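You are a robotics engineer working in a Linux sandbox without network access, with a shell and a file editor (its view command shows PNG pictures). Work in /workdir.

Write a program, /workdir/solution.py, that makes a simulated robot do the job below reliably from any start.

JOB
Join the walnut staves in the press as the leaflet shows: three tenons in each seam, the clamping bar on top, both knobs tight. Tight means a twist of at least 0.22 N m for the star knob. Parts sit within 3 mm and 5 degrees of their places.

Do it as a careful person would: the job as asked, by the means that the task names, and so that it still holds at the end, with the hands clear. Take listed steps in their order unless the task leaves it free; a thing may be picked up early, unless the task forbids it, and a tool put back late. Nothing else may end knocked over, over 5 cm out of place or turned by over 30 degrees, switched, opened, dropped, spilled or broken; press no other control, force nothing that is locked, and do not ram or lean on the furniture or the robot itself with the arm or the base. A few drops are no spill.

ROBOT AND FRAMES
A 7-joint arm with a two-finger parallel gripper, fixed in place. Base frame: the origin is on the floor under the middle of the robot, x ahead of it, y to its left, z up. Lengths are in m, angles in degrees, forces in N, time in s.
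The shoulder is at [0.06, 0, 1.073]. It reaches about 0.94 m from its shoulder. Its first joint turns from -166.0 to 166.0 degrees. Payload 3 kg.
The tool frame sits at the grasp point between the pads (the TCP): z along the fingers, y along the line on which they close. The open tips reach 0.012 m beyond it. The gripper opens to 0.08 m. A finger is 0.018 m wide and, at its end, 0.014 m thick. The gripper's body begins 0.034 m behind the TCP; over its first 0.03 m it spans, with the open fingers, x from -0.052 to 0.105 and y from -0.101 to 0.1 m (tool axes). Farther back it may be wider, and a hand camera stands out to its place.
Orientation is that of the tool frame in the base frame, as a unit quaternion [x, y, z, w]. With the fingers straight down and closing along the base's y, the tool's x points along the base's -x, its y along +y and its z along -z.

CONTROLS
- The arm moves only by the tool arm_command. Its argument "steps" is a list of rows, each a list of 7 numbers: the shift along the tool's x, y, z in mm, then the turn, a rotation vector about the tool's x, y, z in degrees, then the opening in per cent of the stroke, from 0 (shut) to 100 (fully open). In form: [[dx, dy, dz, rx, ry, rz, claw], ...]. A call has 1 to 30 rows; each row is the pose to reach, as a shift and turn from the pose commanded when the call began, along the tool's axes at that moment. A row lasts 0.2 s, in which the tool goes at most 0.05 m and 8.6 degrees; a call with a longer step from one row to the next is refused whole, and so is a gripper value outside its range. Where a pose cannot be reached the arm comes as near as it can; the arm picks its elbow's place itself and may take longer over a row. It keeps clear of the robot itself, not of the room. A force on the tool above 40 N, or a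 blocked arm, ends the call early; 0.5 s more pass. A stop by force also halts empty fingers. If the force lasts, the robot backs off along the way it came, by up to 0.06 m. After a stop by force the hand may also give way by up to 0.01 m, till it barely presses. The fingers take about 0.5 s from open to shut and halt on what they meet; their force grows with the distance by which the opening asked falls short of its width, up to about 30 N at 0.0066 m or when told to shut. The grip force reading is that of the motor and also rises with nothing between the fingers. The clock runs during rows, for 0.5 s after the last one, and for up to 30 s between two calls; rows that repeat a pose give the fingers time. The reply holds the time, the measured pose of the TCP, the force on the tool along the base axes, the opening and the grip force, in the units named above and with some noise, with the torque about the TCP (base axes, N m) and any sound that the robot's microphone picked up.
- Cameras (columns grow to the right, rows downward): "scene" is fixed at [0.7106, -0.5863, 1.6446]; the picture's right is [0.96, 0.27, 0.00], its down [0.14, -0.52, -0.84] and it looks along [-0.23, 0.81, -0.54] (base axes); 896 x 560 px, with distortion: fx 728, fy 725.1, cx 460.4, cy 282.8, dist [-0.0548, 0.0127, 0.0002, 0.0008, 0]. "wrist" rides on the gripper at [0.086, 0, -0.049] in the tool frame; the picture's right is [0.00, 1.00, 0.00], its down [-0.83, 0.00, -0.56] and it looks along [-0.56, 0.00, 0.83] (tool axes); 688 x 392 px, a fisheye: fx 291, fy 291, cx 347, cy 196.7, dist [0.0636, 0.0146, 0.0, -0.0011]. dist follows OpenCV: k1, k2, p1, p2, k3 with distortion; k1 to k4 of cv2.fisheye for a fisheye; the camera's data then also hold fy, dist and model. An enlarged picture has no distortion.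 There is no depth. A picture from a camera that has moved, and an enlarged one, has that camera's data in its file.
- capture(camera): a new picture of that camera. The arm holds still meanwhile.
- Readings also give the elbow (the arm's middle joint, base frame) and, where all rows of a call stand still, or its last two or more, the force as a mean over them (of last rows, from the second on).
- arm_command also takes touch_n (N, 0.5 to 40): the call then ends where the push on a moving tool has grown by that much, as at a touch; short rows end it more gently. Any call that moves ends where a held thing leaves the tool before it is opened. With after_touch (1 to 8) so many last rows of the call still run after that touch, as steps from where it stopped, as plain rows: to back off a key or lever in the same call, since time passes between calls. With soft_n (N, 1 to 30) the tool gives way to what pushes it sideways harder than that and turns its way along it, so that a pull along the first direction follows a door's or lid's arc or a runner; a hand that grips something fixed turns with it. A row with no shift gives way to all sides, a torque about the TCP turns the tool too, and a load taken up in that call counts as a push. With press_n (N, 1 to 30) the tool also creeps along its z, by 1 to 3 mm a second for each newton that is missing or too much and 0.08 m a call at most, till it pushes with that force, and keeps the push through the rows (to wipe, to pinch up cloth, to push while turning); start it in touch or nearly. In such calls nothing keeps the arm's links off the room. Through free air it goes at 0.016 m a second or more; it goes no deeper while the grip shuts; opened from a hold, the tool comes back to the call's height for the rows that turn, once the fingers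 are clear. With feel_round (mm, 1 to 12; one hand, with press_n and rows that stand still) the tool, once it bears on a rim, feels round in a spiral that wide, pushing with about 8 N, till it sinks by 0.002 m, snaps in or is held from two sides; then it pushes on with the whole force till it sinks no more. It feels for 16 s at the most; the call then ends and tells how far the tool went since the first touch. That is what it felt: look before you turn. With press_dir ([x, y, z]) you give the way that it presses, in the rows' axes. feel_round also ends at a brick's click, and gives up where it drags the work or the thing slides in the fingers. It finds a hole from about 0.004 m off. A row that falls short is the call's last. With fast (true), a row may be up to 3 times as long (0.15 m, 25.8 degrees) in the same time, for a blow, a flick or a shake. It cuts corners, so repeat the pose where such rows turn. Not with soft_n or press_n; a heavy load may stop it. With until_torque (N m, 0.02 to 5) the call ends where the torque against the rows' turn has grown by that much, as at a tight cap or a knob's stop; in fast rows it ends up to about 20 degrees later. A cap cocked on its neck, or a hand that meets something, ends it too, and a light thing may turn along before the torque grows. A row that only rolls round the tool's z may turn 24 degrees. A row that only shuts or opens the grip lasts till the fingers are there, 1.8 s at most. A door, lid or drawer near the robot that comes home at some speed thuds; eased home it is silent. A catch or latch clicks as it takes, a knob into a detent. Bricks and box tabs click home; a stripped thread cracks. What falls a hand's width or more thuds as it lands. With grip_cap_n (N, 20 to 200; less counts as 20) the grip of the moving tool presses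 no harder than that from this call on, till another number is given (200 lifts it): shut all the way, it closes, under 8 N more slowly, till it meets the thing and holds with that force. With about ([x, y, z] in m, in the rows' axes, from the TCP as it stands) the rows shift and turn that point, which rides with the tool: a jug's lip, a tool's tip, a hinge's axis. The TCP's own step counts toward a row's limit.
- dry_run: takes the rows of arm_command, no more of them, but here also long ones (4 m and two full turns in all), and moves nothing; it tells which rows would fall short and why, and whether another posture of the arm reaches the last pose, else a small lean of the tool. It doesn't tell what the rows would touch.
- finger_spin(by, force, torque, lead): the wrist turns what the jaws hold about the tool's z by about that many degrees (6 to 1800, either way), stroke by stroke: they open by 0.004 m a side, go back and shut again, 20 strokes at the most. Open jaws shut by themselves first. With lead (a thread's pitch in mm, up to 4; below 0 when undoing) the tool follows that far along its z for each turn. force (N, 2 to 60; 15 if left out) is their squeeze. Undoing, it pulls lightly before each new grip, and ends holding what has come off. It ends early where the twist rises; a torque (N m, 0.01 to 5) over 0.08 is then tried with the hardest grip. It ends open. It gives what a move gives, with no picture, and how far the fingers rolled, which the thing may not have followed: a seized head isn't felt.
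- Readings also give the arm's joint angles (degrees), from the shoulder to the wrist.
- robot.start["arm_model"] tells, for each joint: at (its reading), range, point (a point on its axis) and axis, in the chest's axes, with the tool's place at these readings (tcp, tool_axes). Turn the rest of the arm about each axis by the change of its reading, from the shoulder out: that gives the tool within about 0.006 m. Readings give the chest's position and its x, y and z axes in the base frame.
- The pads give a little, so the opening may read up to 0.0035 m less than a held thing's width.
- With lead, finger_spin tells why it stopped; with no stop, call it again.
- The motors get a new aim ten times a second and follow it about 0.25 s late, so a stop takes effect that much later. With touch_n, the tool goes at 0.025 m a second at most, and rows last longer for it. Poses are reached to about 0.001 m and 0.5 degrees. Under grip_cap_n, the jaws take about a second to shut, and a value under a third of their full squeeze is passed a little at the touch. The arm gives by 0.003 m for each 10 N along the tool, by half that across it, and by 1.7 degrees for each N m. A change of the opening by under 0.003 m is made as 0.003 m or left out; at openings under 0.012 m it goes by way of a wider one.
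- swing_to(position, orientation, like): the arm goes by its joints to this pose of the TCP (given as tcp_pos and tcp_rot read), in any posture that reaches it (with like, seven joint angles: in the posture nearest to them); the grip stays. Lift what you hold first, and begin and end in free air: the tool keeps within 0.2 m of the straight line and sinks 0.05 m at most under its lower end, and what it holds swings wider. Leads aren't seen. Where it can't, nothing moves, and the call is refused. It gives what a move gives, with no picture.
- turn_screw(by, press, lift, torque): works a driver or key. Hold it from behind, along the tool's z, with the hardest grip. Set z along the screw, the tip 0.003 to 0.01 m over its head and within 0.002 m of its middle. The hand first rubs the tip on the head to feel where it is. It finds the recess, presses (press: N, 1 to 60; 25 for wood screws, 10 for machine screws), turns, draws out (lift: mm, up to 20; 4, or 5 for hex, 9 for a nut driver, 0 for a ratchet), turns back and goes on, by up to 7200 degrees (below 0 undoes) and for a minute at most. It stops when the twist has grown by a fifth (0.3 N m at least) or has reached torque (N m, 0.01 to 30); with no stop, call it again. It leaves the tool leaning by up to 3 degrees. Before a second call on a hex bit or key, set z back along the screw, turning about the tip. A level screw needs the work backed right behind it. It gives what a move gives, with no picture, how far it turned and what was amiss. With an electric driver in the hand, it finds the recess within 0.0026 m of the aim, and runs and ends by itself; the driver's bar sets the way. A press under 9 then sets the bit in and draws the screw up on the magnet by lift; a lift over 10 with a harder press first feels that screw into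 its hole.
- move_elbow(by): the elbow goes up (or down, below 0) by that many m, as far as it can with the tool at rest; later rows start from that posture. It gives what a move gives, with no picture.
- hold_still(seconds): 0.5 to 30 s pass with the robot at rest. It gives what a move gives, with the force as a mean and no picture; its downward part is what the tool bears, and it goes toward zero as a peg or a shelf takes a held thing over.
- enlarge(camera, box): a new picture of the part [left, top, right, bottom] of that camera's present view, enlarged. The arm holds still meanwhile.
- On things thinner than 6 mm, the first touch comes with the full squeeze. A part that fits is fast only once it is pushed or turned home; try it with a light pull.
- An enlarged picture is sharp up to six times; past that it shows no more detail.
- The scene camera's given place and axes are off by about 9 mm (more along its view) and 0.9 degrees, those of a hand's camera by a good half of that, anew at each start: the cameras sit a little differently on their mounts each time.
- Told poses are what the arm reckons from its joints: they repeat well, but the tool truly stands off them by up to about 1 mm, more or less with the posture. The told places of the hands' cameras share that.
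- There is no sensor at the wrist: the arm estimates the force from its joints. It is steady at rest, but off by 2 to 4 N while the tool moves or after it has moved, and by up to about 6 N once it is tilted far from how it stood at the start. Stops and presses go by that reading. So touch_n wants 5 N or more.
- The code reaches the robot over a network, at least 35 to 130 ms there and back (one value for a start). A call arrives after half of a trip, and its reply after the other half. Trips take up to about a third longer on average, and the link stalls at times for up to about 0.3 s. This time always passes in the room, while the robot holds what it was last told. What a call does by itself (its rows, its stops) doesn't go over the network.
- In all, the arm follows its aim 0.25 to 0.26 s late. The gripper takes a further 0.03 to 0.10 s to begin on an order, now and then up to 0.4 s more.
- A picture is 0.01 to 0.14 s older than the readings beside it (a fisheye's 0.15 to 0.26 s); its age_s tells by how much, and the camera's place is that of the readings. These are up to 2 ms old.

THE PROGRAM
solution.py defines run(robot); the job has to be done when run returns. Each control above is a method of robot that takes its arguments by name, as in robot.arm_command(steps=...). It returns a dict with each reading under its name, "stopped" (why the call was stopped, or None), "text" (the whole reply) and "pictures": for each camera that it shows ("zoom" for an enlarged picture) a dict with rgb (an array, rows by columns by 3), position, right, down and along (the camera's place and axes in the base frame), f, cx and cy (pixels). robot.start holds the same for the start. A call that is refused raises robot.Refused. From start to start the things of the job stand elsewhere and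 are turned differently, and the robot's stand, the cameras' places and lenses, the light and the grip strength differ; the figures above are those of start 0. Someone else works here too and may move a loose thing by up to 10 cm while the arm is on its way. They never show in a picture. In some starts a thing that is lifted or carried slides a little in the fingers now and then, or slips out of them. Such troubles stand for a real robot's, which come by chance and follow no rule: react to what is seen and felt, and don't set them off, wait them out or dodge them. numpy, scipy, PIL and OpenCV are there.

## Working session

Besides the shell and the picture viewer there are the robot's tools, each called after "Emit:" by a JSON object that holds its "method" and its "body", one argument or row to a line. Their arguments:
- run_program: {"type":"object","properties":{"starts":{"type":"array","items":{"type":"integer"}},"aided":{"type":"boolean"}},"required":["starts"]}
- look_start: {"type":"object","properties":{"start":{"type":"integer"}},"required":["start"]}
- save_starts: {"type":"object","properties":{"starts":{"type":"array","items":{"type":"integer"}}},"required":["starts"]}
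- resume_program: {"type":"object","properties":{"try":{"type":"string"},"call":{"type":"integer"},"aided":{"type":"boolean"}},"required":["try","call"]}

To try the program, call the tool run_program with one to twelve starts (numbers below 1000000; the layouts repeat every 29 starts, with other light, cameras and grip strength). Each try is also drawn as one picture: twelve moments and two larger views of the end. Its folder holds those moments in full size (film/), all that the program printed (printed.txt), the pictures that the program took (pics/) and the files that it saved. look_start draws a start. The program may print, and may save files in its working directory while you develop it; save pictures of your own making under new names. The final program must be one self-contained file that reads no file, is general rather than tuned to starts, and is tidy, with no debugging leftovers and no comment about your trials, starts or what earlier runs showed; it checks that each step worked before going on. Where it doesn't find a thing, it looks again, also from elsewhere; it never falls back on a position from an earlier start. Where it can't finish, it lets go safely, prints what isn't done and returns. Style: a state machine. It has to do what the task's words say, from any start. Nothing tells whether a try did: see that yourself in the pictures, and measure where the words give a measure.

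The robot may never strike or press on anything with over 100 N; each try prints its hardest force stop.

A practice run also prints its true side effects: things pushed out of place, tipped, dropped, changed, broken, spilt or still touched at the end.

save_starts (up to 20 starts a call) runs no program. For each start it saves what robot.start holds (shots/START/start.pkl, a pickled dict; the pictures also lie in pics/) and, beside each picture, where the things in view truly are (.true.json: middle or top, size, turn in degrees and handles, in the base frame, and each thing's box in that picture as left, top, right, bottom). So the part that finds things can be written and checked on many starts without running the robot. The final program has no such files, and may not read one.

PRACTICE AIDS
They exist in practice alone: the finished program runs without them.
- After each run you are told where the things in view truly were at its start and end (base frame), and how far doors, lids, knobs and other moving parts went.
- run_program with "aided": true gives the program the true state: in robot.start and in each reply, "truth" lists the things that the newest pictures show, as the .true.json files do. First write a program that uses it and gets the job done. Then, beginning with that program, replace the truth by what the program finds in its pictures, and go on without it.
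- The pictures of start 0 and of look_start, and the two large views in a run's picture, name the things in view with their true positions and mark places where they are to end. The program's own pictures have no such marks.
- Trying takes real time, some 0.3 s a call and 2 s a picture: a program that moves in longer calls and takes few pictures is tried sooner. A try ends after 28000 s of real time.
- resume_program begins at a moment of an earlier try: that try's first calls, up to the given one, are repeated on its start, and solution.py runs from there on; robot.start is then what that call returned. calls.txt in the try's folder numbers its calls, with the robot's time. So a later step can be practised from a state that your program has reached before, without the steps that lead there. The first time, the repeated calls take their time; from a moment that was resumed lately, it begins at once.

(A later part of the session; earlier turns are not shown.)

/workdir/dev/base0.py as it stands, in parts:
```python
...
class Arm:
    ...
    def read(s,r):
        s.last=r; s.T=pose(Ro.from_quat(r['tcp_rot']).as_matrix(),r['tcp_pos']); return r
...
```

```bash
cd /workdir; cat src/75_look.py
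```

```text
# ---------------------------------------------------------------- looking about

VIEW_SLACK = (0.3 * MM,) * 3 + (0.03,) * 3


def find_press(arm, eyes):
    """Swings the hand round at a safe height till the wrist camera shows the press; gives it and that view."""
    chain, shape = arm.chain, press_shape()
    first = chain.polar(arm.pose[:3, 3])[0]
    for distance, offset in itertools.product((0.64, 0.52), (0, -40, 40, -80, 80, -120, 120)):
        bearing = first + offset
        spot = upright(*chain.from_polar(bearing, distance, TABLE), bearing)
        station = eyes.facing(spot[:3, 3], 0.55, bearing + 180, 28 if distance > 0.6 else 16)
        if abs(bearing) > 150 or chain.solve(station) is None:
            continue
        arm.run_freely(chain.sweep(arm.pose, station, round_shoulder=True), rest=3)
        arm.set_elbow(0.0)
        view = eyes.shoot(box_points(spot, (0.35, 0.3, 0)))
        plan = Plan([view], maple, spot, (0.45, 0.6), [TABLE + PRESS_HEIGHT], 3 * MM)
        for pose in plan.rectangles(PRESS_LENGTH, PRESS_WIDTH, 3):
            press = Body(shape, pose)
            search(press, [view], (6 * MM, 6 * MM, 3 * MM, 0.2, 0.2, 1.5))
            refine({press: (press.pose.copy(), (20 * MM, 20 * MM, 5 * MM, 0.08, 0.08, 10.0))}, [view])
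            share, count = agreement(press, [view], tolerance=1.5 * MM)
            if share > 0.7 and count > 0.3 * len(shape.point):
                press.pose = upright(*press.pose[:2, 3], TABLE + PRESS_HEIGHT, yaw_of(press.pose))
                if apply(inverse(press.pose), chain.shoulder)[1] > 0:
                    press.pose = press.pose @ turn(z=180)
                return press, view
    raise Trouble("the press was not found")


class Lookout:
    """Takes the wrist camera to where it sees well, and keeps what is known of the bench up to date."""

    def __init__(self, arm, eyes, planner):
        self.arm, self.eyes, self.planner, self.bench = arm, eyes, planner, planner.bench

    def view_from(self, station, points):
        self.arm.travel(self.planner.route(self.arm, station))
        return self.eyes.shoot(points)

    def stations(self, target, distances, yaws, slants):
        """The tool poses with room about them, from which the wrist camera faces a target."""
        room = Room(self.arm.chain, self.bench.obstacles())
        for distance, yaw, slant in itertools.product(distances, yaws, slants):
            tool = self.eyes.facing(target, distance, yaw, slant)
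            if room.admits([tool], Arm.FULL_OPENING, self.bench.held, gap=0.015):
                yield tool

    def outward(self, target, *offsets):
        """The hand's yaws at which the wrist camera looks away from the robot at a target, or aslant of that."""
        return self.arm.chain.polar(target)[0] + 180 + np.array(offsets)

    def calibrate(self, far_view):
        """Finds the camera's true mount, and the press's pose, from pictures of the press."""
        press, eyes, chain, views = self.bench.press, self.eyes, self.arm.chain, [far_view]
        stations = [press.pose @ upright(0, 0, 0.35, yaw) @ FINGERS_DOWN for yaw in (0, 90, 180, 270)]
        for station in sorted((tool for tool in stations if chain.solve(tool) is not None), key=chain.roll):
            self.arm.travel(self.planner.route(self.arm, station))
            views += [eyes.shoot(box_points(press.pose @ shift(end * 0.11), (0.1, 0.055, 0.01))) for end in (1, -1)]
        for view in views:
            lock_on(view, press, (9 * MM, 9 * MM, 6 * MM, 0.4, 0.4, 0.8))
        refine({press: (press.pose.copy(), (15 * MM, 15 * MM, 0.5 * MM, 0.05, 0.05, 2.0))}, views,
               reaches=(3 * MM, 1.5 * MM, 1 * MM, 0.6 * MM), mount=eyes.mount, slack=VIEW_SLACK)
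        if min(agreement(press, [view])[0] for view in views[1:]) < 0.65:
            eyes.mount.error = np.eye(4)
            raise Trouble("the pictures of the press do not agree")

    def survey(self):
        """Checks all loose things against new pictures and finds those that are missing, from other sides if need be."""
        bench, views = self.bench, []
        for back, aslant, slants in ((0.0, 0, (28, 20, 12, 36, 44)), (0.08, 45, (14, 22, 30, 40)), (-0.08, -45, (22, 14, 30, 40))):
            spots = [bench.press.pose @ shift(along, back, -PRESS_HEIGHT) for along in np.linspace(-0.42, 0.42, 5)]
            for spot in spots[::1 if bench.local(self.arm.pose)[0, 3] < 0 else -1]:
                yaws = self.outward(spot[:3, 3], aslant, aslant / 2, 0)
                for station in itertools.islice(self.stations(spot[:3, 3], (0.55, 0.65), yaws, slants), 1):
                    views.append(self.view_from(station, box_points(spot, (0.22, 0.25, 0.03))))
            self.find_leaflet(views)
            self.take_stock(views)
            for stave in [part for part in bench.loose if part.kind is MORTISED_STAVE]:
                self.identify(stave)
            bench.sort_outer_staves(views)
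            if bench.rack:
                self.inspect_rack()
            for kind in bench.missing():
                if sum(count for other, count in bench.missing().items() if other.material is kind.material) < 3:
                    self.look_for_fallen(kind, views)
            if not bench.missing():
                return

    def find_leaflet(self, views):
        """The leaflet leans at the back of the bench, where the hand has to keep clear of it."""
        bench, trials = self.bench, []
        if bench.leaflet and agreement(bench.leaflet, views, bench.in_view(bench.leaflet), tolerance=2 * MM)[0] > 0.5:
            return
        shape = leaflet_shape()
        for along in np.arange(-0.42, 0.43, 0.035):
            leaflet = Body(shape, bench.press.pose @ shift(along) @ LEAFLET_LINE)
            near = sorted(views, key=lambda view: -view.sees(apply(leaflet.pose, shape.point)).sum())[:2]
            search(leaflet, near, (12 * MM, 4 * MM, 7 * MM, 0.2, 1.5, 0.9))
            refine({leaflet: (leaflet.pose.copy(), (20 * MM,) * 3 + (1.0, 3.0, 3.0))}, near, reaches=(5 * MM, 3 * MM))
            trials.append((agreement(leaflet, near, tolerance=2 * MM)[0], leaflet))
        share, leaflet = max(trials, key=lambda trial: trial[0])
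        bench.leaflet = leaflet if share > 0.5 else None

    def take_stock(self, views):
        bench = self.bench
        for part in [part for part in (*bench.loose, bench.rack) if part and part.kind is not TENON and not part.sightings]:
            others = bench.in_view(part)
            in_sight = agreement(part, views, others)[1] > 0.2 * len(part.shape.point)
            if in_sight and fit_standing(part, views, others, doubt=2 * MM, tolerance=1 * MM) < GOOD_FIT:
                bench.forget(part)
        missing, area = bench.missing(), (bench.press.pose @ shift(0, 0.06), (0.62, 0.33))
        staves = sum(missing[kind] for kind in STAVES) - sum(part.kind is MORTISED_STAVE for part in bench.loose)
        found = find_parts(LAST_STAVE, staves, views, *area, bench.in_view())
        bench.loose += found
        for stave in found:
            if mortise_darkness(stave, views, bench.in_view(stave)) > 0.25:
                stave.become(MORTISED_STAVE)
                fit_standing(stave, views, bench.in_view(stave), doubt=2 * MM)
        if not bench.rack:
            bench.rack = next(iter(find_parts(RACK, 1, views, *area, bench.in_view())), None)
        for kind in (BAR, KNOB):
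            bench.loose += find_parts(kind, missing[kind], views, *area, bench.in_view())

    def identify(self, stave):
        """Chalk ticks mark the edges that have mortises: an inner stave has them along its lower edge too."""
        middle, ratios = stave.middle()[:3, 3], []
        blocks = [(thing.pose, thing.shape.solids) for thing in self.bench.things()]
        ticks = tick_points(stave, True)[:, 0, 20]
        yaws = [yaw_of(stave.pose) + side + aslant for aslant in (0, 30, -30, 55, -55) for side in (90, -90)]
        stations = list(self.stations(middle, (0.3, 0.4), yaws, (36, 24, 48)))
        stations.sort(key=lambda tool: behind_blocks((tool @ self.eyes.mount.pose)[:3, 3], ticks, blocks).sum())
        for _ in range(4):
            if not stations:
                break
            view = self.view_from(stations[0], stave.outline(0.005))
            stations = [tool for tool in stations if np.linalg.norm(tool[:3, 3] - stations[0][:3, 3]) > 0.1]
            if fit_standing(stave, [view], self.bench.in_view(stave), doubt=3 * MM) < GOOD_FIT:
                break
            ratios += tick_ratios(stave, view, self.bench.in_view(stave))
            if len(ratios) >= 2 and not 0.25 < np.median(ratios) < 0.55:
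                stave.become(INNER_STAVE if np.median(ratios) > 0.4 else FIRST_STAVE)
                return
        self.bench.forget(stave)

    def inspect_rack(self):
        """Finds which way round the rack stands and which of its slots hold a tenon."""
        bench, trials = self.bench, []
        middle = bench.rack.pose[:3, 3]
        stations = self.stations(middle, (0.26, 0.36, 0.46), self.outward(middle, 0, 40, -40), (18, 28, 8, 40))
        views = [self.view_from(station, bench.rack.outline(0.02)) for station in itertools.islice(stations, 1)]
        pose = bench.rack.pose
        bench.forget(bench.rack)
        for yaw in (0, 90):
            rack = Part(RACK, pose @ turn(z=yaw))
            tenons = [Part(TENON, rack.pose @ slot) for slot in RACK_SLOTS]
            trials.append((fit_standing(rack, views, bench.in_view() + tenons), rack))
        quality, rack = max(trials, key=lambda trial: trial[0])
        if quality > GOOD_FIT:
            tenons = [Part(TENON, rack.pose @ slot) for slot in RACK_SLOTS]
            bench.rack = rack
            bench.loose += tenons
            for tenon in tenons:
                others = bench.in_view(tenon)
                if (colour_share(tenon, views, others) < 0.6
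                        or fit_standing(tenon, views, others, doubt=0.7 * MM, tolerance=0.4 * MM) < GOOD_FIT):
                    bench.forget(tenon)

    def look_for_fallen(self, kind, views):
        """Takes a close look at the largest patches of a part's colour that nothing known explains."""
        bench, spots = self.bench, []
        for view in views:
            for outline in patches(view, kind.material, bench.lookalikes(kind))[:4]:
                spot = view.surface_at(outline.mean(axis=0), bench.things()) + 5 * MM * UP
                area = cv2.contourArea(outline) / view.scale(spot) ** 2
                if bench.on_top(spot) and area > 0.4 * kind.length * kind.width:
                    spots.append((area, spot))
        spots = [spot for _, spot in sorted(spots, key=lambda pair: -pair[0])]
        for _ in range(3):
            if not spots or self.look_at(kind, spots[0]):
                return
            spots = [spot for spot in spots if np.linalg.norm(spot - spots[0]) > kind.shape.radius + 0.015]

    def look_at(self, kind, spot):
        """Looks for a part that lies in any way near a spot; tells whether it has been found."""
        bench, views = self.bench, self.close_views(kind, spot)
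        part = len(views) == 2 and find_fallen(kind, spot, views, bench.lookalikes(kind), bench.in_view())
        if part:
            bench.loose.append(part)
        return bool(part)

    def close_views(self, kind, spot):
        """Two views of all within a part's reach of a spot, as unhidden as may be and from well apart."""
        reach = kind.shape.radius + 0.015
        blocks = [(thing.pose, thing.shape.solids) for thing in self.bench.things()]
        about = box_points(shift(*spot), (reach / 3, reach / 3, 0.004))
        yaws = self.outward(spot, 0, 40, -40, 80, -80, 120, -120, 180)
        stations = list(self.stations(spot, reach + np.array([0.16, 0.28]), yaws, (30, 15)))
        eyes = [(tool @ self.eyes.mount.pose)[:3, 3] for tool in stations]
        cost = [behind_blocks(eye, about, blocks).mean() + np.linalg.norm(eye - spot) for eye in eyes]

        def pair_cost(pair):
            apart = np.linalg.norm(unit(eyes[pair[0]] - spot) - unit(eyes[pair[1]] - spot))
            return cost[pair[0]] + cost[pair[1]] - min(apart, 0.65)

        pair = min(itertools.combinations(range(len(stations)), 2), key=pair_cost, default=())
        return [self.view_from(stations[k], box_points(shift(*spot), reach)) for k in pair]

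    def end_views(self, part, yaw):
        """Close views of both ends of a long part, if possible with the hand at the given yaw."""
        ends = [part.pose @ shift(side * (part.kind.length / 2 - 0.012)) for side in (1, -1)]
        views = []
        for end in sorted(ends, key=lambda end: np.linalg.norm((end - self.arm.pose)[:3, 3])):
            stations = self.stations(end[:3, 3], (0.22, 0.3, 0.4), yaw + np.array([0, 90, -90, 180]), (22, 34, 10))
            views += [self.view_from(station, box_points(end, (0.04, 0.035, 0.02))) for station in itertools.islice(stations, 1)]
        return views

    def confirm(self, part, views):
        """Measures a loose part from close above it, with any other views. Tells whether it is still about where it was."""
        bench, before = self.bench, part.pose.copy()
        views, others = [*views, self.eyes.shoot(part.outline(0.012))], bench.in_view(part)
        if part.sightings:
            fit_freely(part, [*part.sightings, *views], others)
        else:
            fit_standing(part, views, others, doubt=3 * MM)
        if quality_of(part, views, others) < (GOOD_FIT if part.sightings else SURE_FIT):
            part.pose = before
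            return False
        if bench.in_rack(part):
            for other in [bench.rack, *(other for other in bench.loose if other is not part and bench.in_rack(other))]:
                other.pose = shift(*(part.pose[:2, 3] - before[:2, 3])) @ other.pose
        return True

    def measure_load(self, *more_points):
        """Measures how the held part lies between the fingers; gives the view, which also holds the other points."""
        outline = self.bench.held.outline(0.004)
        outline[:, 0] = np.clip(outline[:, 0], -0.04, 0.075)
        view = self.eyes.shoot(np.vstack([apply(self.arm.pose, outline), *more_points]))
        fit_in_hand(self.bench.held, view)
        return view

    def measure_built(self, part, seat):
        """Measures a part that has been set in the press, from another side if need be; tells whether it is seated.

        One that is seen to stand higher keeps that pose, with the view as its sighting.
        """
        others, prior = self.bench.in_view(part), (3 * MM, 3 * MM, 1.5 * MM, 0.5, 0.5, 1.0)
        stations = self.stations(seat[:3, 3], (0.25, 0.35), self.outward(seat[:3, 3], 0, 45, -45), (22, 34, 44))
        points = Part(part.kind, raised(seat, 0.005)).outline(0.008)
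        for station in itertools.chain([None], itertools.islice(stations, 2)):
            view = self.eyes.shoot(points) if station is None else self.view_from(station, points)
            trials = []
            for height in np.linspace(0, SEAT_DEPTH[part.kind], 1 if station is None else 5):
                part.pose = raised(seat, height)
                search(part, [view], (1 * MM,) * 3 + (0.3,) * 3, others)
                refine({part: (part.pose.copy(), prior)}, [view], others)
                trials.append((quality_of(part, [view], others), part.pose))
            quality, part.pose = max(trials, key=lambda trial: trial[0])
            if quality > GOOD_FIT and colour_share(part, [view], others) > 0.2:
                if np.all(np.abs(twist_of(inverse(seat) @ part.pose)) < (6 * MM, 3 * MM, 4.5 * MM, 4, 4, 4)):
                    part.sightings = ()
                    return True
                part.sightings, seen = [view], part.pose
            part.pose = seat
        if part.sightings:
            part.pose = seen
        return not part.sightings and colour_share(part, [view], others) > 0.7

    def measure_knob(self, knob, place):
        """Measures the height and the turn of a knob on its rod; tells whether it is there."""
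        others, trials = self.bench.in_view(knob), []
        view = self.eyes.shoot(knob.outline(0.008))
        for yaw in (0, 20, 40):
            trial = Part(KNOB, upright(*(self.bench.press.pose @ place)[:2, 3], knob.pose[2, 3], yaw_of(knob.pose) + yaw))
            search(trial, [view], (0.7 * MM, 0.7 * MM, 1.5 * MM, 0, 0, 6.0), others)
            refine({trial: (trial.pose.copy(), (1 * MM, 1 * MM, 3 * MM, 0.1, 0.1, 20.0))}, [view], others)
            trials.append((quality_of(trial, [view], others), trial.pose))
        quality, pose = max(trials, key=lambda trial: trial[0])
        if quality > GOOD_FIT:
            knob.pose = pose
        return quality > GOOD_FIT
```

```bash
cd /workdir; cat src/80_job.py
```

```text
# ---------------------------------------------------------------- the job

SEAT_PUSH, DRAG_PUSH = 15.0, 6.0
HANGS_STRAIGHT = 20.0
SEATED = 2.5 * MM
SAFE_HEIGHT = 1.08
THREAD_PITCH = 1.25 * MM
SPIN_TWIST, ENOUGH_TWIST, AMPLE_TWIST = 0.3, 0.33, 0.45
MOST_MISSES, MOST_DEAD_ENDS, MOST_TROUBLES, MOST_STATES = 3, 3, 30, 500


class Job:
    """The state machine. Each state is a method that does one thing, checks it and returns the next state."""

    def __init__(self, robot):
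        self.robot = robot
        self.arm = Arm(robot)
        self.eyes = Eyes(robot, self.arm)
        self.bench = self.planner = self.lookout = self.errand = self.seat_pose = None
        self.troubles = self.misses = self.dead_ends = 0
        self.tight = False

    def run(self, state):
        ways_out = {self.give_up: self.retire, self.retire: None}
        for count in itertools.count():
            spent = count > MOST_STATES or self.troubles > MOST_TROUBLES or self.dead_ends >= MOST_DEAD_ENDS
            if spent and state not in ways_out:
                state = self.give_up
            try:
                state = state()
            except Exception as trouble:
                print(f"Trouble in state {state.__name__}: {trouble}")
                self.troubles += 1
                state = ways_out.get(state, self.recover)
            if state is None:
                return self.report()

    def go(self, goal, swivel=0.0):
        self.arm.travel(self.planner.route(self.arm, goal, swivel))

    # ------------------------------------------------------------ finding things

    def calibrate(self):
        press, view = find_press(self.arm, self.eyes)
        planner = Planner(self.arm.chain, Bench(press, self.arm.chain.shoulder))
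        lookout = Lookout(self.arm, self.eyes, planner)
        lookout.calibrate(view)
        self.bench, self.planner, self.lookout = planner.bench, planner, lookout
        return self.survey

    def survey(self):
        self.lookout.survey()
        return self.choose

    def choose(self):
        if len(self.bench.built) == len(STEPS):
            return self.tighten
        self.errand = self.planner.next_errand()
        if not self.errand:
            self.dead_ends += 1
            kind = STEPS[len(self.bench.built)][0]
            parts = [part for part in self.bench.loose if part.kind is kind]
            for part in parts:
                self.bench.forget(part)
            raise Trouble(f"no {kind.name} is " + ("within the hand's reach" if parts else "to be found"))
        self.dead_ends = 0
        return self.approach

    # ------------------------------------------------------------ taking a part

    def approach(self):
        part, grip = self.errand.part, self.errand.grip
        above = grip.way_up(part.pose)[-1]
        self.arm.opening = grip.opening
        plain = part.kind in PLAIN and self.errand.way == SEAT
        views = self.lookout.end_views(part, heading_of(above)) if plain else []
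        self.go(above, self.errand.swivel)
        if not self.lookout.confirm(part, views):
            return self.look_again
        return self.grasp if self.planner.still_takes(self.errand) else self.choose

    def look_again(self):
        """The part is not as it was thought to be: it may lie there in some other way."""
        part = self.errand.part
        self.bench.forget(part)
        self.troubles += 1
        return self.choose if self.lookout.look_at(part.kind, part.middle()[:3, 3]) else self.survey

    def grasp(self):
        arm, part, grip = self.arm, self.errand.part, self.errand.grip
        tool, _, over, *_ = grip.way_up(part.pose)
        self.planner.failed.append(tool)
        if arm.touch(over, raised(tool, -grip.feel), force=6.0 if grip.feel else 8.0) > 2.5 * MM + grip.feel:
            raise Trouble(f"something is in the way of the grip on the {part.kind.name}")
        arm.set_opening(0.0, rows=3)
        if not grip.holds(arm.width):
            arm.set_opening(grip.opening)
            self.bench.forget(part)
            raise Trouble(f"the fingers missed the {part.kind.name}")
        self.planner.failed.pop()
        self.bench.take(part, arm.pose @ inverse(grip.lean), grip.flip)
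        self.misses = 0
        return {SLIDE: self.slide, DRAG: self.drag}.get(self.errand.way, self.lift)

    def check_grip(self):
        if not self.errand.grip.holds(self.arm.width):
            raise Trouble(f"the {self.bench.held.kind.name} has left the fingers")

    def lift(self):
        self.arm.move(raised(self.arm.pose, 0.03), rest=2, stride=0.015)
        return self.check_load

    def check_load(self):
        self.check_grip()
        self.lookout.measure_load()
        flat = isinstance(self.errand.grip, EdgeGrip) and abs(hang_angle(self.bench.held)) > HANGS_STRAIGHT
        return self.upend if flat else self.carry

    def carry(self):
        """Takes the part to its seat or its new place. One that will not seat is set down, to be taken afresh."""
        errand, part = self.errand, self.bench.held
        if self.misses >= MOST_MISSES and errand.way != TURN:
            errand.way, errand.goal = CARRY, None
        self.planner.destination(errand, self.arm.pose)
        height = SEAT_DEPTH[part.kind] + 2 * HOVER if errand.way == SEAT else 0.04
        self.go(raised(errand.goal @ inverse(part.pose), height), errand.goal_swivel)
        self.seat_pose = errand.goal
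        self.check_grip()
        return self.aim if errand.way == SEAT else self.set_down

    # ------------------------------------------------------------ moving a part on the bench

    def slide(self):
        tool = self.errand.goal @ inverse(self.bench.held.pose)
        self.arm.touch(raised(self.arm.pose, SLIDE_LIFT), raised(tool, SLIDE_LIFT), tool, force=12.0)
        self.let_go(self.bench.loose)
        return self.choose

    def drag(self):
        arm, part = self.arm, self.bench.held
        self.bench.held = None
        goal = shift(*(self.errand.goal - arm.pose @ part.pose)[:2, 3]) @ arm.pose
        arm.press(DRAG_PUSH, -UP)
        arm.follow(straight(arm.pose, at_height(goal, arm.pose[2, 3]), 0.006), press_n=DRAG_PUSH, press_dir=arm.own(-UP))
        arm.move(raised(arm.pose, LOOK_HEIGHT[part.kind]), stride=0.03)
        return self.survey

    def upend(self):
        """Swings a tenon that was picked up flat, so that it hangs straight from the fingers."""
        arm, tenon = self.arm, self.bench.held
        tools = self.planner.upending(tenon, arm.pose)
        self.go(tools[0])
        self.check_grip()
        arm.follow(tools[1:], rest=2, touch_n=25.0)
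        arm.move(raised(arm.pose, 0.035), rest=2, stride=0.015)
        self.check_grip()
        view = self.eyes.shoot(box_points(arm.pose @ shift(z=0.025), (0.045, 0.016, 0.027)))
        before, pivot = tenon.pose, shift(*apply(tenon.pose, (0, 0, -PIVOT)))
        for swung in -hang_angle(tenon) * np.linspace(1, 0, 3):
            tenon.pose = pivot @ turn(y=swung) @ inverse(pivot) @ before
            if fit_in_hand(tenon, view):
                break
        if abs(hang_angle(tenon)) > HANGS_STRAIGHT:
            raise Trouble("the tenon has not swung upright")
        return self.carry

    def set_down(self):
        part = self.bench.held
        self.lookout.measure_load()
        tool = self.errand.goal @ inverse(part.pose)
        self.arm.touch(raised(tool, 0.03), raised(tool, -4 * MM), force=6.0)
        if self.arm.pose[2, 3] > tool[2, 3] + 4 * MM:
            raise Trouble(f"the place for the {part.kind.name} is not free")
        self.let_go(self.bench.loose)
        return self.check_stance if self.errand.way == TURN or lean_of(self.errand.goal) > 5 else self.choose

    def check_stance(self):
        """A long part on its end is measured for the next grip. Any other part that has been turned is found afresh."""
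        part = self.errand.part
        if part.kind.is_long and abs(part.pose[2, 0]) > 0.9:
            part.sightings = self.lookout.close_views(part.kind, part.middle()[:3, 3])
            if part.sightings and self.lookout.confirm(part, []):
                return self.choose
        self.bench.forget(part)
        return self.survey

    def let_go(self, among):
        """Opens the fingers and draws the hand up to where it sees the part."""
        arm, part = self.arm, self.bench.held
        self.bench.put(arm.pose, among)
        arm.set_opening(arm.width + 0.014, rows=3)
        arm.move(raised(arm.pose, clear_height(part.kind, part.pose)), rest=3, stride=0.03)

    # ------------------------------------------------------------ seating a part

    def aim(self):
        """Measures the part in the hand, and its seat if the same picture shows that."""
        arm, bench, part = self.arm, self.bench, self.bench.held
        seat = bench.local(self.errand.goal)
        support, place = (bench.press, np.eye(4)) if part.kind in (BAR, KNOB) else bench.support()
        if part.kind is TENON:
            view = self.lookout.measure_load(box_points(self.errand.goal @ shift(z=-TENON_OUT), (0.05, 0.02, 0.005)))
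            support = Body(support.shape, support.pose.copy())
            refine({support: (support.pose.copy(), (1 * MM, 1 * MM, 0.5 * MM, 0.1, 0.1, 0.2))}, [view],
                   bench.in_view(bench.support()[0]))
        elif part.kind is KNOB:
            views, tool = [], arm.pose
            for roll in (90, 0):
                arm.roll(twist_of(inverse(arm.pose) @ tool @ turn(z=roll))[5], rest=3)
                views.append(self.lookout.measure_load(box_points(self.errand.goal @ shift(z=-0.025), (0.012, 0.012, 0.015))))
            support = Body(support.shape, support.pose.copy())
            refine({support: (support.pose.copy(), (2 * MM, 2 * MM, 1 * MM, 0.01, 0.01, 0.01))}, views, [part])
        else:
            self.lookout.measure_load()
            seat = shift(-np.clip(bench.local(support.pose)[0, 3], -0.5 * MM, 0.5 * MM)) @ seat
        if abs(wrap(yaw_of(bench.local(support.pose)))) > 90:
            place = place @ turn(z=180)
        self.seat_pose = support.pose @ inverse(place) @ seat
        return self.seat

    def seat(self):
        arm, part = self.arm, self.bench.held
        tool, depth = self.seat_pose @ inverse(part.pose), SEAT_DEPTH[part.kind]
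        if not Room(arm.chain, self.bench.obstacles()).admits(column_over(tool, depth), arm.width, gap=-2 * MM, swivel=arm.swivel):
            self.misses += 1
            return self.carry
        arm.move(raised(tool, depth + HOVER), rest=3)
        trials = (0, 3, -3, 6, -6, 9, -9) if part.kind in PLAIN else (0,)
        if not any(self.lower(shift(*along * MM * self.seat_pose[:3, 0]) @ tool) for along in trials):
            if part.kind not in PLAIN:
                arm.press(10.0, -UP, feel_round=3)
            self.check_grip()
            if arm.pose[2, 3] > tool[2, 3] + (2 * SEATED if part.kind is TENON else SEATED):
                raise Trouble(f"the {part.kind.name} does not go down into its seat")
        if part.kind is KNOB:
            return self.run_down
        self.let_go(self.bench.built)
        return self.check_seat

    def lower(self, tool):
        """Lowers the held part from just above its seat and presses it home; tells whether the tool has got down."""
        arm, kind = self.arm, self.bench.held.kind
        above = raised(tool, SEAT_DEPTH[kind] + 0.5 * HOVER)
        if arm.pose[2, 3] < above[2, 3]:
            arm.move(at_height(arm.pose, above[2, 3]), stride=0.01)
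        arm.touch(above, raised(tool, -3 * MM))
        self.check_grip()
        if arm.pose[2, 3] > tool[2, 3] + SEATED / 2:
            arm.press(6.0 if kind is KNOB else SEAT_PUSH, -UP, rows=12)
            self.check_grip()
        return arm.pose[2, 3] < tool[2, 3] + SEATED

    def check_seat(self):
        """Staves with mortises are known by what is measured here, the other parts by their seats.

        Before the panel grows higher, the bench is looked over for things that have been moved.
        """
        bench, part = self.bench, self.bench.built[-1]
        if not self.lookout.measure_built(part, self.seat_pose):
            bench.built.pop()
            bench.loose += [part] if part.sightings else []
            raise Trouble(f"the {part.kind.name} does not sit in its place")
        if part.kind not in (FIRST_STAVE, INNER_STAVE):
            part.pose = self.seat_pose
        return self.survey if STEPS[len(bench.built)][0] in STAVES else self.choose

    # ------------------------------------------------------------ the knobs

    def run_down(self):
        """Starts a knob on its thread, tries it with a light pull, and spins it down till it is a turn short of the bar."""
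        arm, bench = self.arm, self.bench
        arm.roll(120)
        self.check_grip()
        tool = arm.pose
        if arm.touch(raised(tool, 6 * MM), force=7.0) < 2 * MM:
            raise Trouble("the knob has not taken the thread")
        arm.move(tool)
        bench.put(tool, bench.built)
        knob = bench.built[-1]
        gap = (STEPS[-1][1] - STEPS[BAR_STEP][1])[2, 3] - KNOB_HEIGHT - THREAD_PITCH * 4 / 3
        for _ in range(2):
            if self.spin(180 * gap / THREAD_PITCH):
                break
        knob.pose = raised(knob.pose, arm.pose[2, 3] - tool[2, 3])
        self.leave_knob()
        return self.check_knob

    def spin(self, angle):
        """Spins the knob between the fingers; tells whether its twist has risen to the tight one."""
        self.arm.note(self.robot.finger_spin(by=angle, force=20, torque=SPIN_TWIST, lead=THREAD_PITCH / MM))
        self.arm.opening = KNOB_CLEAR
        if self.arm.stopped and "twist" not in self.arm.stopped:
            raise Trouble(f"the knob does not spin: {self.arm.stopped}")
        return bool(self.arm.stopped)

    def leave_knob(self):
        self.arm.set_opening(KNOB_CLEAR)
        self.arm.move(raised(self.arm.pose, LOOK_HEIGHT[KNOB]), rest=3, stride=0.03)

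    def check_knob(self):
        bench, knob = self.bench, self.bench.built[-1]
        if not self.lookout.measure_knob(knob, STEPS[len(bench.built) - 1][1]):
            bench.built.pop()
            raise Trouble("the knob is not on its rod")
        return self.choose

    def reach_knob(self, knob):
        """Brings the open fingers round a knob on its rod, square to two pairs of its lobes."""
        self.arm.opening = KNOB_CLEAR
        tool, swivel = self.planner.spin_grip(knob)
        self.go(raised(tool, LOOK_HEIGHT[KNOB]), swivel)
        if not self.lookout.measure_knob(knob, self.bench.local(knob.pose)):
            raise Trouble("the knob cannot be made out on its rod")
        tool, swivel = self.planner.spin_grip(knob)
        if self.arm.touch(raised(tool, 0.03), tool) > 2.5 * MM:
            raise Trouble("something is in the way of the knob")

    def tighten(self):
        """Spins both knobs on, till their twist rises."""
        for knob in self.bench.built[:BAR_STEP:-1]:
            self.reach_knob(knob)
            rose = any(self.spin(1080) for _ in range(3))
            self.leave_knob()
            if not rose:
                raise Trouble("the knob does not get tight")
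        return self.prove

    def prove(self):
        """Gives each knob a last slow bit of a turn, and reads the twist that this takes."""
        arm = self.arm
        for knob in self.bench.built[BAR_STEP + 1:]:
            self.reach_knob(knob)
            unloaded = np.mean([arm.twist_after(angle) for angle in (-2, -2, 2, 2)])
            arm.set_opening(0.0, rows=3)
            twists = []
            while len(twists) < 14 and not (len(twists) > 2 and np.median(twists[-3:]) > AMPLE_TWIST):
                twists.append(arm.twist_after(2.0) - unloaded)
            self.leave_knob()
            if np.median(sorted(twists)[-5:]) < ENOUGH_TWIST:
                return self.tighten
        self.tight = True
        return self.retire

    # ------------------------------------------------------------ troubles and the end

    def recover(self):
        """Draws the hand out of whatever happened, and goes on with the part or looks at the bench anew."""
        arm, bench = self.arm, self.bench
        if not bench:
            return self.calibrate
        part = bench.held
        if part and self.errand.grip.holds(arm.width):
            self.misses += 1
            if arm.pose[2, 3] < SAFE_HEIGHT:
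                arm.touch(raised(arm.pose, SEAT_DEPTH[part.kind] + 2 * HOVER), force=15.0)
            return self.check_load
        if part and self.errand.way == SEAT and np.linalg.norm((arm.pose @ part.pose - self.errand.goal)[:2, 3]) < 0.01:
            self.let_go(bench.built)
            part.pose = self.seat_pose = self.errand.goal
            return self.check_knob if part.kind is KNOB else self.check_seat
        bench.held = None
        arm.set_opening(max(arm.opening, arm.width + 0.01))
        if arm.pose[2, 3] < SAFE_HEIGHT:
            arm.touch(raised(arm.pose, 0.05), force=15.0)
        return self.survey

    def give_up(self):
        """Sets down what the hand holds, on a free place if the hand can get to one."""
        if self.bench and self.bench.held:
            self.misses = MOST_MISSES
            try:
                self.carry()
            finally:
                self.arm.touch(at_height(self.arm.pose, TABLE), force=6.0)
                self.let_go(self.bench.loose)
        return self.retire if self.bench else None

    def retire(self):
        """Takes the hand clear of the work."""
        chain = self.arm.chain
        bearing = chain.polar(self.bench.press.pose[:3, 3])[0]
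        self.go(upright(*chain.from_polar(bearing, 0.38, 1.17), bearing + 180) @ FINGERS_DOWN)
        return None

    def report(self):
        left = [kind.name for kind, _ in STEPS[len(self.bench.built) if self.bench else 0:]]
        if left:
            print("Not fitted:", ", ".join(left))
        print("The panel is joined and both knobs are tight." if self.tight else "The knobs are not tight.")


def run(robot):
    job = Job(robot)
    job.run(job.calibrate)
```

```bash
cd /workdir; cat dev/t_plan.py dev/t_flat.py dev/devrun.py dev/stub.py dev/lg
```

```text
from dbg import *
import time
from types import SimpleNamespace as NS
L=pickle.load(open('dev/layouts.pkl','rb'))
def world(s,rng=None):
    P,T=L[s]; st=pickle.load(open(f'shots/{s}/start.pkl','rb')); ch=Chain(st)
    b=Bench(Body(press_shape(),P.copy()),ch.shoulder)
    b.leaflet=Body(leaflet_shape(),P@shift(0.06 if s==9 else -0.36,-0.009)@LEAFLET_LINE)
    ten=[t for t in T if 'tenon' in t['name']]; c=np.mean([t['centre'] for t in ten],0)
    b.rack=Part(RACK,upright(*c[:2],TABLE+RACK_HEIGHT,ten[0]['yaw'])); b.loose=[Part(TENON,b.rack.pose@k) for k in RACK_SLOTS]
    outer=[FIRST_STAVE,LAST_STAVE]
    for t in T:
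        n=t['name']
        if 'tenon' in n: continue
        k=outer.pop(0) if 'outer' in n else INNER_STAVE if 'inner' in n else BAR if 'bar' in n else KNOB
        b.loose.append(Part(k,upright(*t['centre'][:2],TABLE+k.height,t['yaw'])))
    return ch,b
def describe(e,b):
    g=e.grip; tw=twist_of(inverse(turn(z=yaw_of(g.hold))@FINGERS_DOWN)@g.hold)
    d=f"{e.part.kind.name[:5]}"
    x=[f'o{g.hold[0,3]*1000:.0f}'*bool(g.hold[0,3]),f'p{tw[4]:.0f}'*bool(abs(tw[4])>1),f'l{twist_of(g.lean)[3]:.0f}'*bool(abs(twist_of(g.lean)[3])>1),f'd{-g.hold[2,3]*1000:.0f}'*bool(abs(-g.hold[2,3]-GRIP_DEPTHS[e.part.kind][0])>1e-6)]
    d+=''.join(x)+'k'*bool(abs(g.width-GRIP_WIDTH[e.part.kind])>1e-4)+f's{e.swivel:.0f}'*bool(e.swivel)+f'S{e.goal_swivel:.0f}'*bool(e.goal_swivel)
    if e.way!=SEAT:
        a,c=b.local(e.part.pose),b.local(e.goal); d='['+d+' '+e.way+f" {a[0,3]:.2f},{a[1,3]:.2f}>{c[0,3]:.2f},{c[1,3]:.2f},{yaw_of(c):.0f}]"
    return d
def simulate(ch,b,routes=True,hook=None):
    pl=Planner(ch,b); out=[]; tool=b.press.pose@shift(0,0,0.35)@FINGERS_DOWN; t0=time.time(); rows=0; sw=0
    for n in range(30):
        if len(b.built)==len(STEPS): break
        if hook: hook(b,n)
        e=pl.next_errand()
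        if not e: out.append('STUCK at '+STEPS[len(b.built)][0].name); break
        d=describe(e,b); part=e.part; k=part.kind
        try:
            if routes: r=pl.route(NS(pose=tool,swivel=sw,opening=e.grip.opening,width=0),raised(e.grip.on(part.pose),LOOK_HEIGHT[k]),e.swivel); rows+=sum(map(len,r[:3]))
            b.loose.remove(part); tool=raised(e.grip.on(part.pose),0.035); part.pose=inverse(e.grip.hold)
            goal=raised(e.goal@e.grip.hold,SEAT_DEPTH[k]+HOVER if e.way==SEAT else 0.03)
            if routes and e.way!=SLIDE:
                b.held=part; r=pl.route(NS(pose=tool,swivel=e.swivel,opening=0,width=e.grip.width),goal,e.goal_swivel); rows+=sum(map(len,r[:3])); z=r[1][0][2,3]; y=min(b.local(p)[1,3] for p in r[1])
                if z-max(goal[2,3],0.9)>0.02: d+=f'^{z:.2f}'
        except Trouble as t:
            d+=' NOROUTE'+('-go' if part in b.loose else '-carry')+str(mm(twist_of(b.local(tool)))[:3].round())+f'{yaw_of(b.local(tool)):.0f}'+str(mm(twist_of(b.local(e.goal@e.grip.hold)))[:3].round())+f'{yaw_of(b.local(e.goal@e.grip.hold)):.0f}'
            part in b.loose and b.loose.remove(part); goal=raised(e.goal@e.grip.hold,0.05)
        b.held=None; sw=e.goal_swivel; part.pose=e.goal; (b.built if e.way==SEAT else b.loose).append(part); tool=raised(e.goal@e.grip.hold,LOOK_HEIGHT[k])
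        if d!='tenon': out.append(d)
    return ' '.join(out)+f' ({time.time()-t0:.0f}s, {rows} rows)'
if __name__=='__main__':
    for s in (map(int,sys.argv[1:]) if sys.argv[1:] else range(29)):
        print(s,simulate(*world(s)),flush=True)
# offline: can a flat tenon at random places be fetched?
from t_plan import *
rng=np.random.default_rng(1)
for s in map(int,sys.argv[1:]):
    out=[]
    for step in (1,6,11):
      for k in range(6):
        ch,b=world(s); 
        for i in range(step):
            kind,place=STEPS[i]; p=[q for q in b.loose if q.kind is kind][0]; b.loose.remove(p); p.pose=b.press.pose@place; b.built.append(p)
        t=[q for q in b.loose if q.kind is TENON][0]; b.loose.remove(t)
        room=Room(ch,b.obstacles(b.surroundings))
        while True:
            x,y=rng.uniform(-0.1,0.42),rng.uniform(-0.2,0.05); pose=b.press.pose@upright(x,y,-0.014,rng.uniform(0,360))@turn(x=90)
            if room.body_gap(pose,TENON.shape)>0.002: break
        t.pose=pose; t.sightings=[1]; b.loose.append(t); pl=Planner(ch,b); t0=time.time()
        e=pl.fetch(t,step); d=None if e else pl.drag_clear(t,step); r=''
        if e:
            try:
                b.take(t,e.grip.on(t.pose),e.grip.flip); tools=pl.upending(t,e.grip.on(pose)); r=str(ch.solve(tools[0]).round())+str(round(hang_angle(t)))
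                pl.route(NS(pose=raised(e.grip.on(pose),0.03),swivel=e.swivel,opening=0,width=0.022),tools[0],0)
                t.pose=shift(0,0,0.004)@turn(x=180)@turn(z=90); pl.destination(e,tools[-1]); r+=str(mm(twist_of(b.local(e.goal))).round())
            except Trouble as z: r+=str(z)
        print(s,step,f'{x:.2f} {y:.2f} gap{room.body_gap(pose,TENON.shape)*1000:.0f}',f'cost{e.grip.cost:.1f} '+r if e else f'drag {mm(twist_of(b.local(d.goal)))[:2].round()} cost{d.grip.cost:.0f}' if d else 'NONE',f'{time.time()-t0:.0f}s')
"""dev harness: logging, snapshots, resume"""
import sys,os,io,pickle,time,traceback,functools
import numpy as np, cv2
import rec, sol, dbg
from sol import *
from dbg import mm, overlay
KINDS={k.name:k for k in vars(sol).values() if isinstance(k,Kind)}
LOG=open('log.txt','w')
class G: robot=None; job=None; base=0; t=0; reply={}; depth=0; quiet=0
def ncalls(): return G.base+len(G.robot.calls)
def log(*a): print(f'[{ncalls()} {G.t:.0f}s]',*a,file=LOG,flush=True)
class Pk(pickle.Pickler):
    def persistent_id(s,o):
        if o is G.robot: return 'robot'
        if isinstance(o,Kind): return 'K'+o.name
        if isinstance(o,Shape):
            for k in KINDS.values():
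                if k.shape is o: return 'S'+k.name
class Un(pickle.Unpickler):
    def persistent_load(s,i): return G.robot if i=='robot' else KINDS[i[1:]] if i[0]=='K' else KINDS[i[1:]].shape
def loc(p):
    b=G.job.bench or getattr(G,'bench',None)
    return np.round(mm(twist_of(b.local(p) if b else p)),1)
def pos(part):
    if part.held: return 'held',np.round(mm(twist_of(G.job.errand.grip.hold@part.pose)),2)
    return loc(part.pose)
def describe(e):
    g=e.grip; tw=twist_of(inverse(turn(z=yaw_of(g.hold))@FINGERS_DOWN)@g.hold)
    if not isinstance(g,FaceGrip): return f'{e.way} {type(g).__name__} at {loc(e.part.pose)} tool {loc(g.on(e.part.pose))} tilt {180-lean_of(g.on(e.part.pose)):.0f} sw{e.swivel:.0f}/{e.goal_swivel:.0f} cost{g.cost:.1f} -> {e.goal is not None and loc(e.goal)}'
    return f'{e.way} {e.part.kind.name} at {loc(e.part.pose)} o{g.hold[0,3]*1000:.0f} d{-g.hold[2,3]*1000:.0f} p{tw[4]:.0f} l{twist_of(g.lean)[3]:.0f} open{g.opening*1000:.0f} sw{e.swivel:.0f}/{e.goal_swivel:.0f} cost{g.cost:.1f} -> {loc(e.goal)}'
def after(owner,name,fn):
    if not hasattr(owner,name): return
    f=getattr(owner,name)
    @functools.wraps(f)
    def w(*a,**k):
        r=f(*a,**k)
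        try: fn(r,*a,**k)
        except Exception: log('LOGERR',name,traceback.format_exc())
        return r
    setattr(owner,name,w)
def save(name,view,bodies,others=()):
    os.makedirs('ov',exist_ok=True); cv2.imwrite(f'ov/{ncalls()}_{name}.jpg',overlay(view,bodies,others))
def install():
    def noted(r,arm,reply):
        G.t=reply['time_s']; G.reply=reply
        if G.robot.calls and G.job and (reply['stopped'] or reply.get('heard')): log('      stop:',(reply['stopped'] or '')[:150],'heard:',reply.get('heard'),'F',reply['force'],'w',reply['width'],'at',loc(arm.pose)[:3])
    after(Arm,'note',noted)
    def shot(v,*a,**k): G.view=v
    after(Eyes,'shoot',shot)
    def bench(r,b,*a): G.bench=b
    after(Bench,'__init__',bench)
    after(Arm,'touch',lambda r,arm,*g,**k: log('    touch',np.round(mm(twist_of(inverse(g[-1])@arm.pose)),1),'F',G.reply['force'],'w',arm.width))
    after(Arm,'press',lambda r,arm,*g,**k: log('    press',k,np.round(mm(twist_of(inverse(G.job.seat_pose)@arm.pose@G.job.bench.held.pose)),1) if G.job.bench.held and G.job.seat_pose is not None else '','F',G.reply['force'],'w',arm.width))
    after(Lookout,'calibrate',lambda r,s,v: log('    mounts',np.round(mm(twist_of(s.eyes.mount.error)),1),mm(twist_of(s.bench.press.pose))))
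    after(Lookout,'find_leaflet',lambda r,s,v: log('    leaflet',s.bench.leaflet and loc(s.bench.leaflet.pose)))
    after(Lookout,'take_stock',lambda r,s,v: [log('    stock',p.kind.name,loc(p.pose),round(quality_of(p,v,s.bench.in_view(p),MM),2)) for p in [*s.bench.loose,s.bench.rack] if p and not s.bench.in_rack(p)])
    after(sol,'tick_ratios',lambda r,st,v,o: (log('    ticks',np.round(r,2)),save('id',v,[st],o)))
    after(Lookout,'inspect_rack',lambda r,s: log('    rack',s.bench.rack and loc(s.bench.rack.pose),[round(quality_of(p,[G.view],s.bench.in_view(p),0.4*MM),2) for p in s.bench.loose if p.kind is TENON]))
    def conf(r,s,p,*a): o=s.bench.in_view(p); log('    confirm',r,loc(p.pose),round(quality_of(p,[G.view],o),2)); save('confirm',G.view,[p],o)
    after(Lookout,'confirm',conf)
    def load(r,p,v): log('    load',r,pos(p)[1],np.round(agreement(p,[v]),2),'w',v.opening,*([round(hang_angle(p))] if isinstance(G.job.errand.grip,EdgeGrip) else [])); save('load',v,[p])
    after(sol,'fit_in_hand',load)
    def ends(r,s): p=s.bench.held; log('    ends',pos(p)[1],np.round(agreement(p,[G.view],s.bench.things(),'end',0.7*MM),2)); save('ends',G.view,[p],s.bench.things())
    after(Arm,'twist_after',lambda r,arm,a: log('    twist',a,round(r,2),'w',arm.width))
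    def built(r,s,p,*a): log('    built',loc(p.pose),r,round(quality_of(p,[G.view],s.bench.in_view(p)),2)); save('built',G.view,[p],s.bench.in_view(p))
    after(Lookout,'measure_built',built); after(Lookout,'measure_knob',built)
    def fallen(r,kind,spot,views,known,others):
        log('    fallen',kind.name,loc(shift(*spot))[:3],r and (loc(r.pose),round(lean_of(r.pose)),round(quality_of(r,views,others),2)))
        for i,v in enumerate(views): save(f'fallen{i}',v,[r] if r else [],others)
    after(sol,'find_fallen',fallen)
    after(Planner,'next_errand',lambda r,s: log('    errand',r and describe(r)))
    try:
        import devmore; devmore.install(sys.modules[__name__])
    except ImportError: pass
    for name,f in list(vars(Job).items()):
        if callable(f) and f.__code__.co_argcount==1 and name not in('report','check_grip'):
            def make(name,f):
                @functools.wraps(f)
                def w(s):
                    if G.depth: return f(s)
                    os.makedirs('snap',exist_ok=True)
                    with open(f'snap/{ncalls()}_{name}.pkl','wb') as o: Pk(o).dump((s,name,ncalls()))
                    t=time.process_time(); log(name); G.depth=1
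                    try: return f(s)
                    except (Trouble,G.robot.Refused) as e: log('TROUBLE',name,e); raise
                    except Exception: log('TROUBLE',traceback.format_exc()); raise
                    finally:
                        G.depth=0
                        if time.process_time()-t>6: log(f'    cpu {time.process_time()-t:.0f}s')
                        if G.stop and G.stop(s,name): raise SystemExit
                return w
            setattr(Job,name,make(name,f))
def load_snap(path):
    return Un(open(path,'rb')).load()
def main(robot,snap=None,stop=None,hook=None):
    G.robot=r=rec.Recorder(robot); G.stop=stop; install()
    try:
        if snap:
            job,name,G.base=load_snap(snap); G.job=job; job.arm.note(robot.start) if 'tcp_pos' in robot.start else None
            name=(hook and hook(job)) or name
            job.run(getattr(job,name))
        else:
            G.job=job=Job(r); job.run(job.calibrate)
    except SystemExit: print('stopped on purpose')
    except Exception: traceback.print_exc(file=sys.stdout); log(traceback.format_exc())
    finally: r.save(); print('sim time',G.t)
import sys; sys.path.insert(0,'/workdir/dev')
def run(robot):
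    import devrun; devrun.main(robot,stop=lambda job,name: job.troubles>=6)
#!/bin/bash
# lg run [from-call] [to-call] [grep]: compact log
f=$(ls -d /workdir/runs/$1* | head -1)/log.txt
awk -v a=${2:-0} -v b=${3:-99999} '{n=substr($1,2)+0; if ($0 !~ /^\[[0-9]/ || (n>=a && n<=b)) print}' $f | sed 's/np.float64//g; s/  */ /g; s/\[ /[/g; s/ \]/]/g; s/-0\.\([] ]\)/0\1/g; s/\.\([] ]\)/\1/g' | grep -E "${4:-.}" | cut -c1-${W:-190}
```

```bash
cd /workdir; sed -i 's/pl.drag_clear(t,step)/pl.drag_clear(t)/' dev/t_flat.py; (timeout 3000 python3 dev/t_plan.py > /tmp/plan.txt 2>&1 &) ; python3 - <<'P'
import glob
t='\n\n\n'.join(open(f).read().strip('\n') for f in sorted(glob.glob('dev/src_v2/*.py')))+'\n'
open('solution.py','w').write(t)
P
wc solution.py; python3 -c "import solution"
```

```text
  2430  14734 123671 solution.py
```

Emit:
{"method": "run_program", "body": {
  "starts": [4]
}}

```text
start 4: the program ran to its end; ended at 1296 s after 511 calls; force stops 0; side effects: none; picture: runs/021_start4/film.png
truly, at the start (base frame, m): outer walnut stave middle [0.121, 0.706, 0.768], turned 38.0 degrees; small loose tenon middle [0.527, 0.196, 0.772], turned -18.0 degrees; small loose tenon middle [0.542, 0.242, 0.772], turned -18.0 degrees; small loose tenon middle [0.556, 0.288, 0.772], turned -18.0 degrees; inner walnut stave middle [-0.022, 0.798, 0.768], turned 38.0 degrees; small loose tenon middle [0.567, 0.184, 0.772], turned -18.0 degrees; small loose tenon middle [0.582, 0.229, 0.772], turned -18.0 degrees; small loose tenon middle [0.596, 0.275, 0.772], turned -18.0 degrees; inner walnut stave middle [0.509, 0.372, 0.768], turned 57.0 degrees; small loose tenon middle [0.607, 0.171, 0.772], turned -18.0 degrees; small loose tenon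 middle [0.622, 0.217, 0.772], turned -18.0 degrees; small loose tenon middle [0.636, 0.262, 0.772], turned -18.0 degrees; outer walnut stave middle [0.065, 0.752, 0.768], turned 41.0 degrees; maple clamping bar middle [0.243, 0.481, 0.751], turned -45.0 degrees; star knob middle [0.277, 0.325, 0.751], turned -60.0 degrees; star knob middle [0.181, 0.452, 0.751], turned -9.0 degrees
truly, at the end (base frame, m): outer walnut stave middle [0.319, 0.546, 0.786], turned -45.0 degrees; inner walnut stave middle [0.319, 0.547, 0.898], turned 135.0 degrees; inner walnut stave middle [0.319, 0.547, 0.842], turned -45.0 degrees; outer walnut stave middle [0.32, 0.546, 0.954], turned -45.0 degrees; maple clamping bar middle [0.319, 0.546, 0.993], turned 135.0 degrees; star knob middle [0.443, 0.423, 1.015], turned -29.0 degrees; star knob middle [0.197, 0.669, 1.015], turned 63.0 degrees
The panel is joined and both knobs are tight.
```

```bash
cd /workdir; cat /tmp/plan.txt | cut -c1-260
```

```text
0 [baro18 carry 0.02,-0.10>0.48,-0.02,-90] firsto-18 tenons25 inner innero-36p12 tenonl3s50 tenonl-3 tenonl9 last o-36 baro18 knob knob (16s, 1250 rows)
1 [baro18 carry -0.02,-0.10>0.24,-0.14,180]^1.07 first tenons25 innero-18s70^1.05 inner last  bar knob knob (8s, 1203 rows)
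2 [bar carry 0.02,-0.11>0.04,-0.15,-3] first tenon^0.99 inner innero36s50^1.10 last  bar knob knob (8s, 1127 rows)
3 [knobp12l7s70 carry -0.18,0.09>-0.12,-0.17,-60]^1.08 [baro18 carry -0.02,-0.12>0.28,-0.20,180]^1.07 first innero-36 innero-54 last  bar knob knob (12s, 1235 rows)
4 [baro18p-8 carry -0.01,-0.10>0.36,-0.17,180]^1.07 firsto-18 innero-36 innero-36^1.10 last  bar^1.07 knob knob (8s, 1164 rows)
5 [bar carry -0.02,-0.09>0.08,0.16,0]^1.07 first tenons25 tenons50 tenons70 inner tenons25 tenons25 inner last  bars-25 knob knob (8s, 1099 rows)
6 [bar carry -0.02,-0.10>0.12,0.19,0]^1.07 first tenon^0.94 inner tenon^0.94 innero54 last  bars-25 knob knob (9s, 1032 rows)
7 [knobp12d-1ks25 carry -0.14,0.09>-0.40,0.04,-60]^1.03 [knob carry 0.03,0.11>0.08,-0.11,60] first inner inner last  bar knob knob (35s, 1204 rows)
8 [knobp-8S50 carry 0.02,0.19>0.36,0.10,60] [bar carry -0.03,-0.12>-0.03,-0.14,1] first inner inner last  bar knob knobs25 (20s, 1163 rows)
9 [bar carry -0.03,-0.11>0.52,-0.02,-90] firstl20d8s25 inner innero54p22 last  bar knob knob (7s, 1113 rows)
10 [bar carry -0.02,-0.10>0.00,-0.14,-2] firsto-18 tenons25 inner innero-36^1.10 last  bar knob knob (8s, 1099 rows)
11 [knobp22 carry -0.08,0.13>-0.08,-0.17,0]^0.98 [bar carry 0.00,-0.10>0.36,-0.20,0] first tenons25 tenons70 innero-18 innero-54l13 last  bar knob knob (11s, 1169 rows)
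12 [knobp-8d-1s50 carry -0.17,0.09>-0.24,-0.08,0]^1.08 [baro18S50 carry 0.03,-0.10>0.28,0.10,0]^1.07 first inner inner last  bars70^1.07 knob knob (16s, 1156 rows)
13 [bar carry 0.01,-0.12>-0.00,-0.14,0] first inner innero-36 last  bar knob knob (6s, 1046 rows)
14 [knob carry 0.03,0.15>0.11,0.20,-94] [bar carry 0.02,-0.10>-0.01,-0.15,-3] first tenon^0.99 tenon^0.99 inner tenon^0.99 tenon^0.99 inner^0.99 last  bar knobs-25 knob (22s, 1105 rows)
15 [knobS-25 carry -0.04,0.17>0.24,0.19,0] [knobs-25 carry 0.11,0.11>0.16,0.20,165] first tenon^0.99 inner tenon^0.99 tenon^0.99 inner^0.99 last  barl7d2 knobs-25 knobs-25 (47s, 1104 rows)
16 [bar carry -0.02,-0.11>-0.04,-0.14,-0] first tenons25 tenons50 tenons50 inner^1.10 innero-36 last  bar knob knob (8s, 1112 rows)
17 [bar carry -0.04,-0.12>-0.04,-0.14,-1] first inner inner last  bar knob knob (5s, 1090 rows)
18 [bar carry -0.01,-0.10>0.08,0.16,0]^1.07 first inner innero-36^1.10 last  bars-25 knob knob (8s, 1038 rows)
19 [baro-36p-8l-13d-4 carry 0.00,0.07>0.12,0.19,0] firsto-18 tenons25 tenons25 innero-18^1.10 inner last  bars-25 knob knob (10s, 1121 rows)
20 [bar carry -0.00,-0.09>-0.00,-0.14,0] firsto-36 inner innero-18 last  bar knob knob (8s, 1170 rows)
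21 [bar carry 0.01,-0.10>0.08,0.19,0]^1.07 first tenons25 tenons50 tenons50 innero-18 tenons25 inner last  bars-25 knob knob (8s, 1164 rows)
22 [bar carry -0.02,-0.11>0.24,-0.08,-0] first innero18d8 innero36 tenonl3 last  bar knob knob (17s, 1139 rows)
23 [knobp-8d-1s50 carry -0.08,0.12>-0.24,-0.08,180]^1.03 [bar carry 0.01,-0.11>-0.01,-0.15,-178] firstd8 innero-18s70^0.99 innero18l-13 tenonp-8d1 last  bar knob knob (12s, 1256 rows)
24 [bar carry 0.01,-0.12>0.01,-0.14,2] first inners70^1.05 innero36^1.10 last  bar knob knobs25 (7s, 1078 rows)
25 [bar carry 0.01,-0.10>0.52,-0.02,-90] first inners-70^1.10 innerl-7 last  bar knob knob (9s, 1084 rows)
26 [bar carry 0.06,-0.12>0.06,-0.14,3] firsto-18 inner innero36l13s70^1.10 last  bar knob knob (18s, 1060 rows)
27 [barS50 carry 0.05,-0.09>0.32,0.10,0]^1.07 firsto-18 innero18d8s25 innerl20 last  bars50^1.07 knob knob (15s, 1021 rows)
28 [knobp12k carry -0.05,0.14>-0.04,-0.17,0] [bar carry 0.03,-0.11>0.48,-0.02,-90] first innerl-7 innero-36p22l35d8s50 last  bar knob knob (63s, 1121 rows)
```

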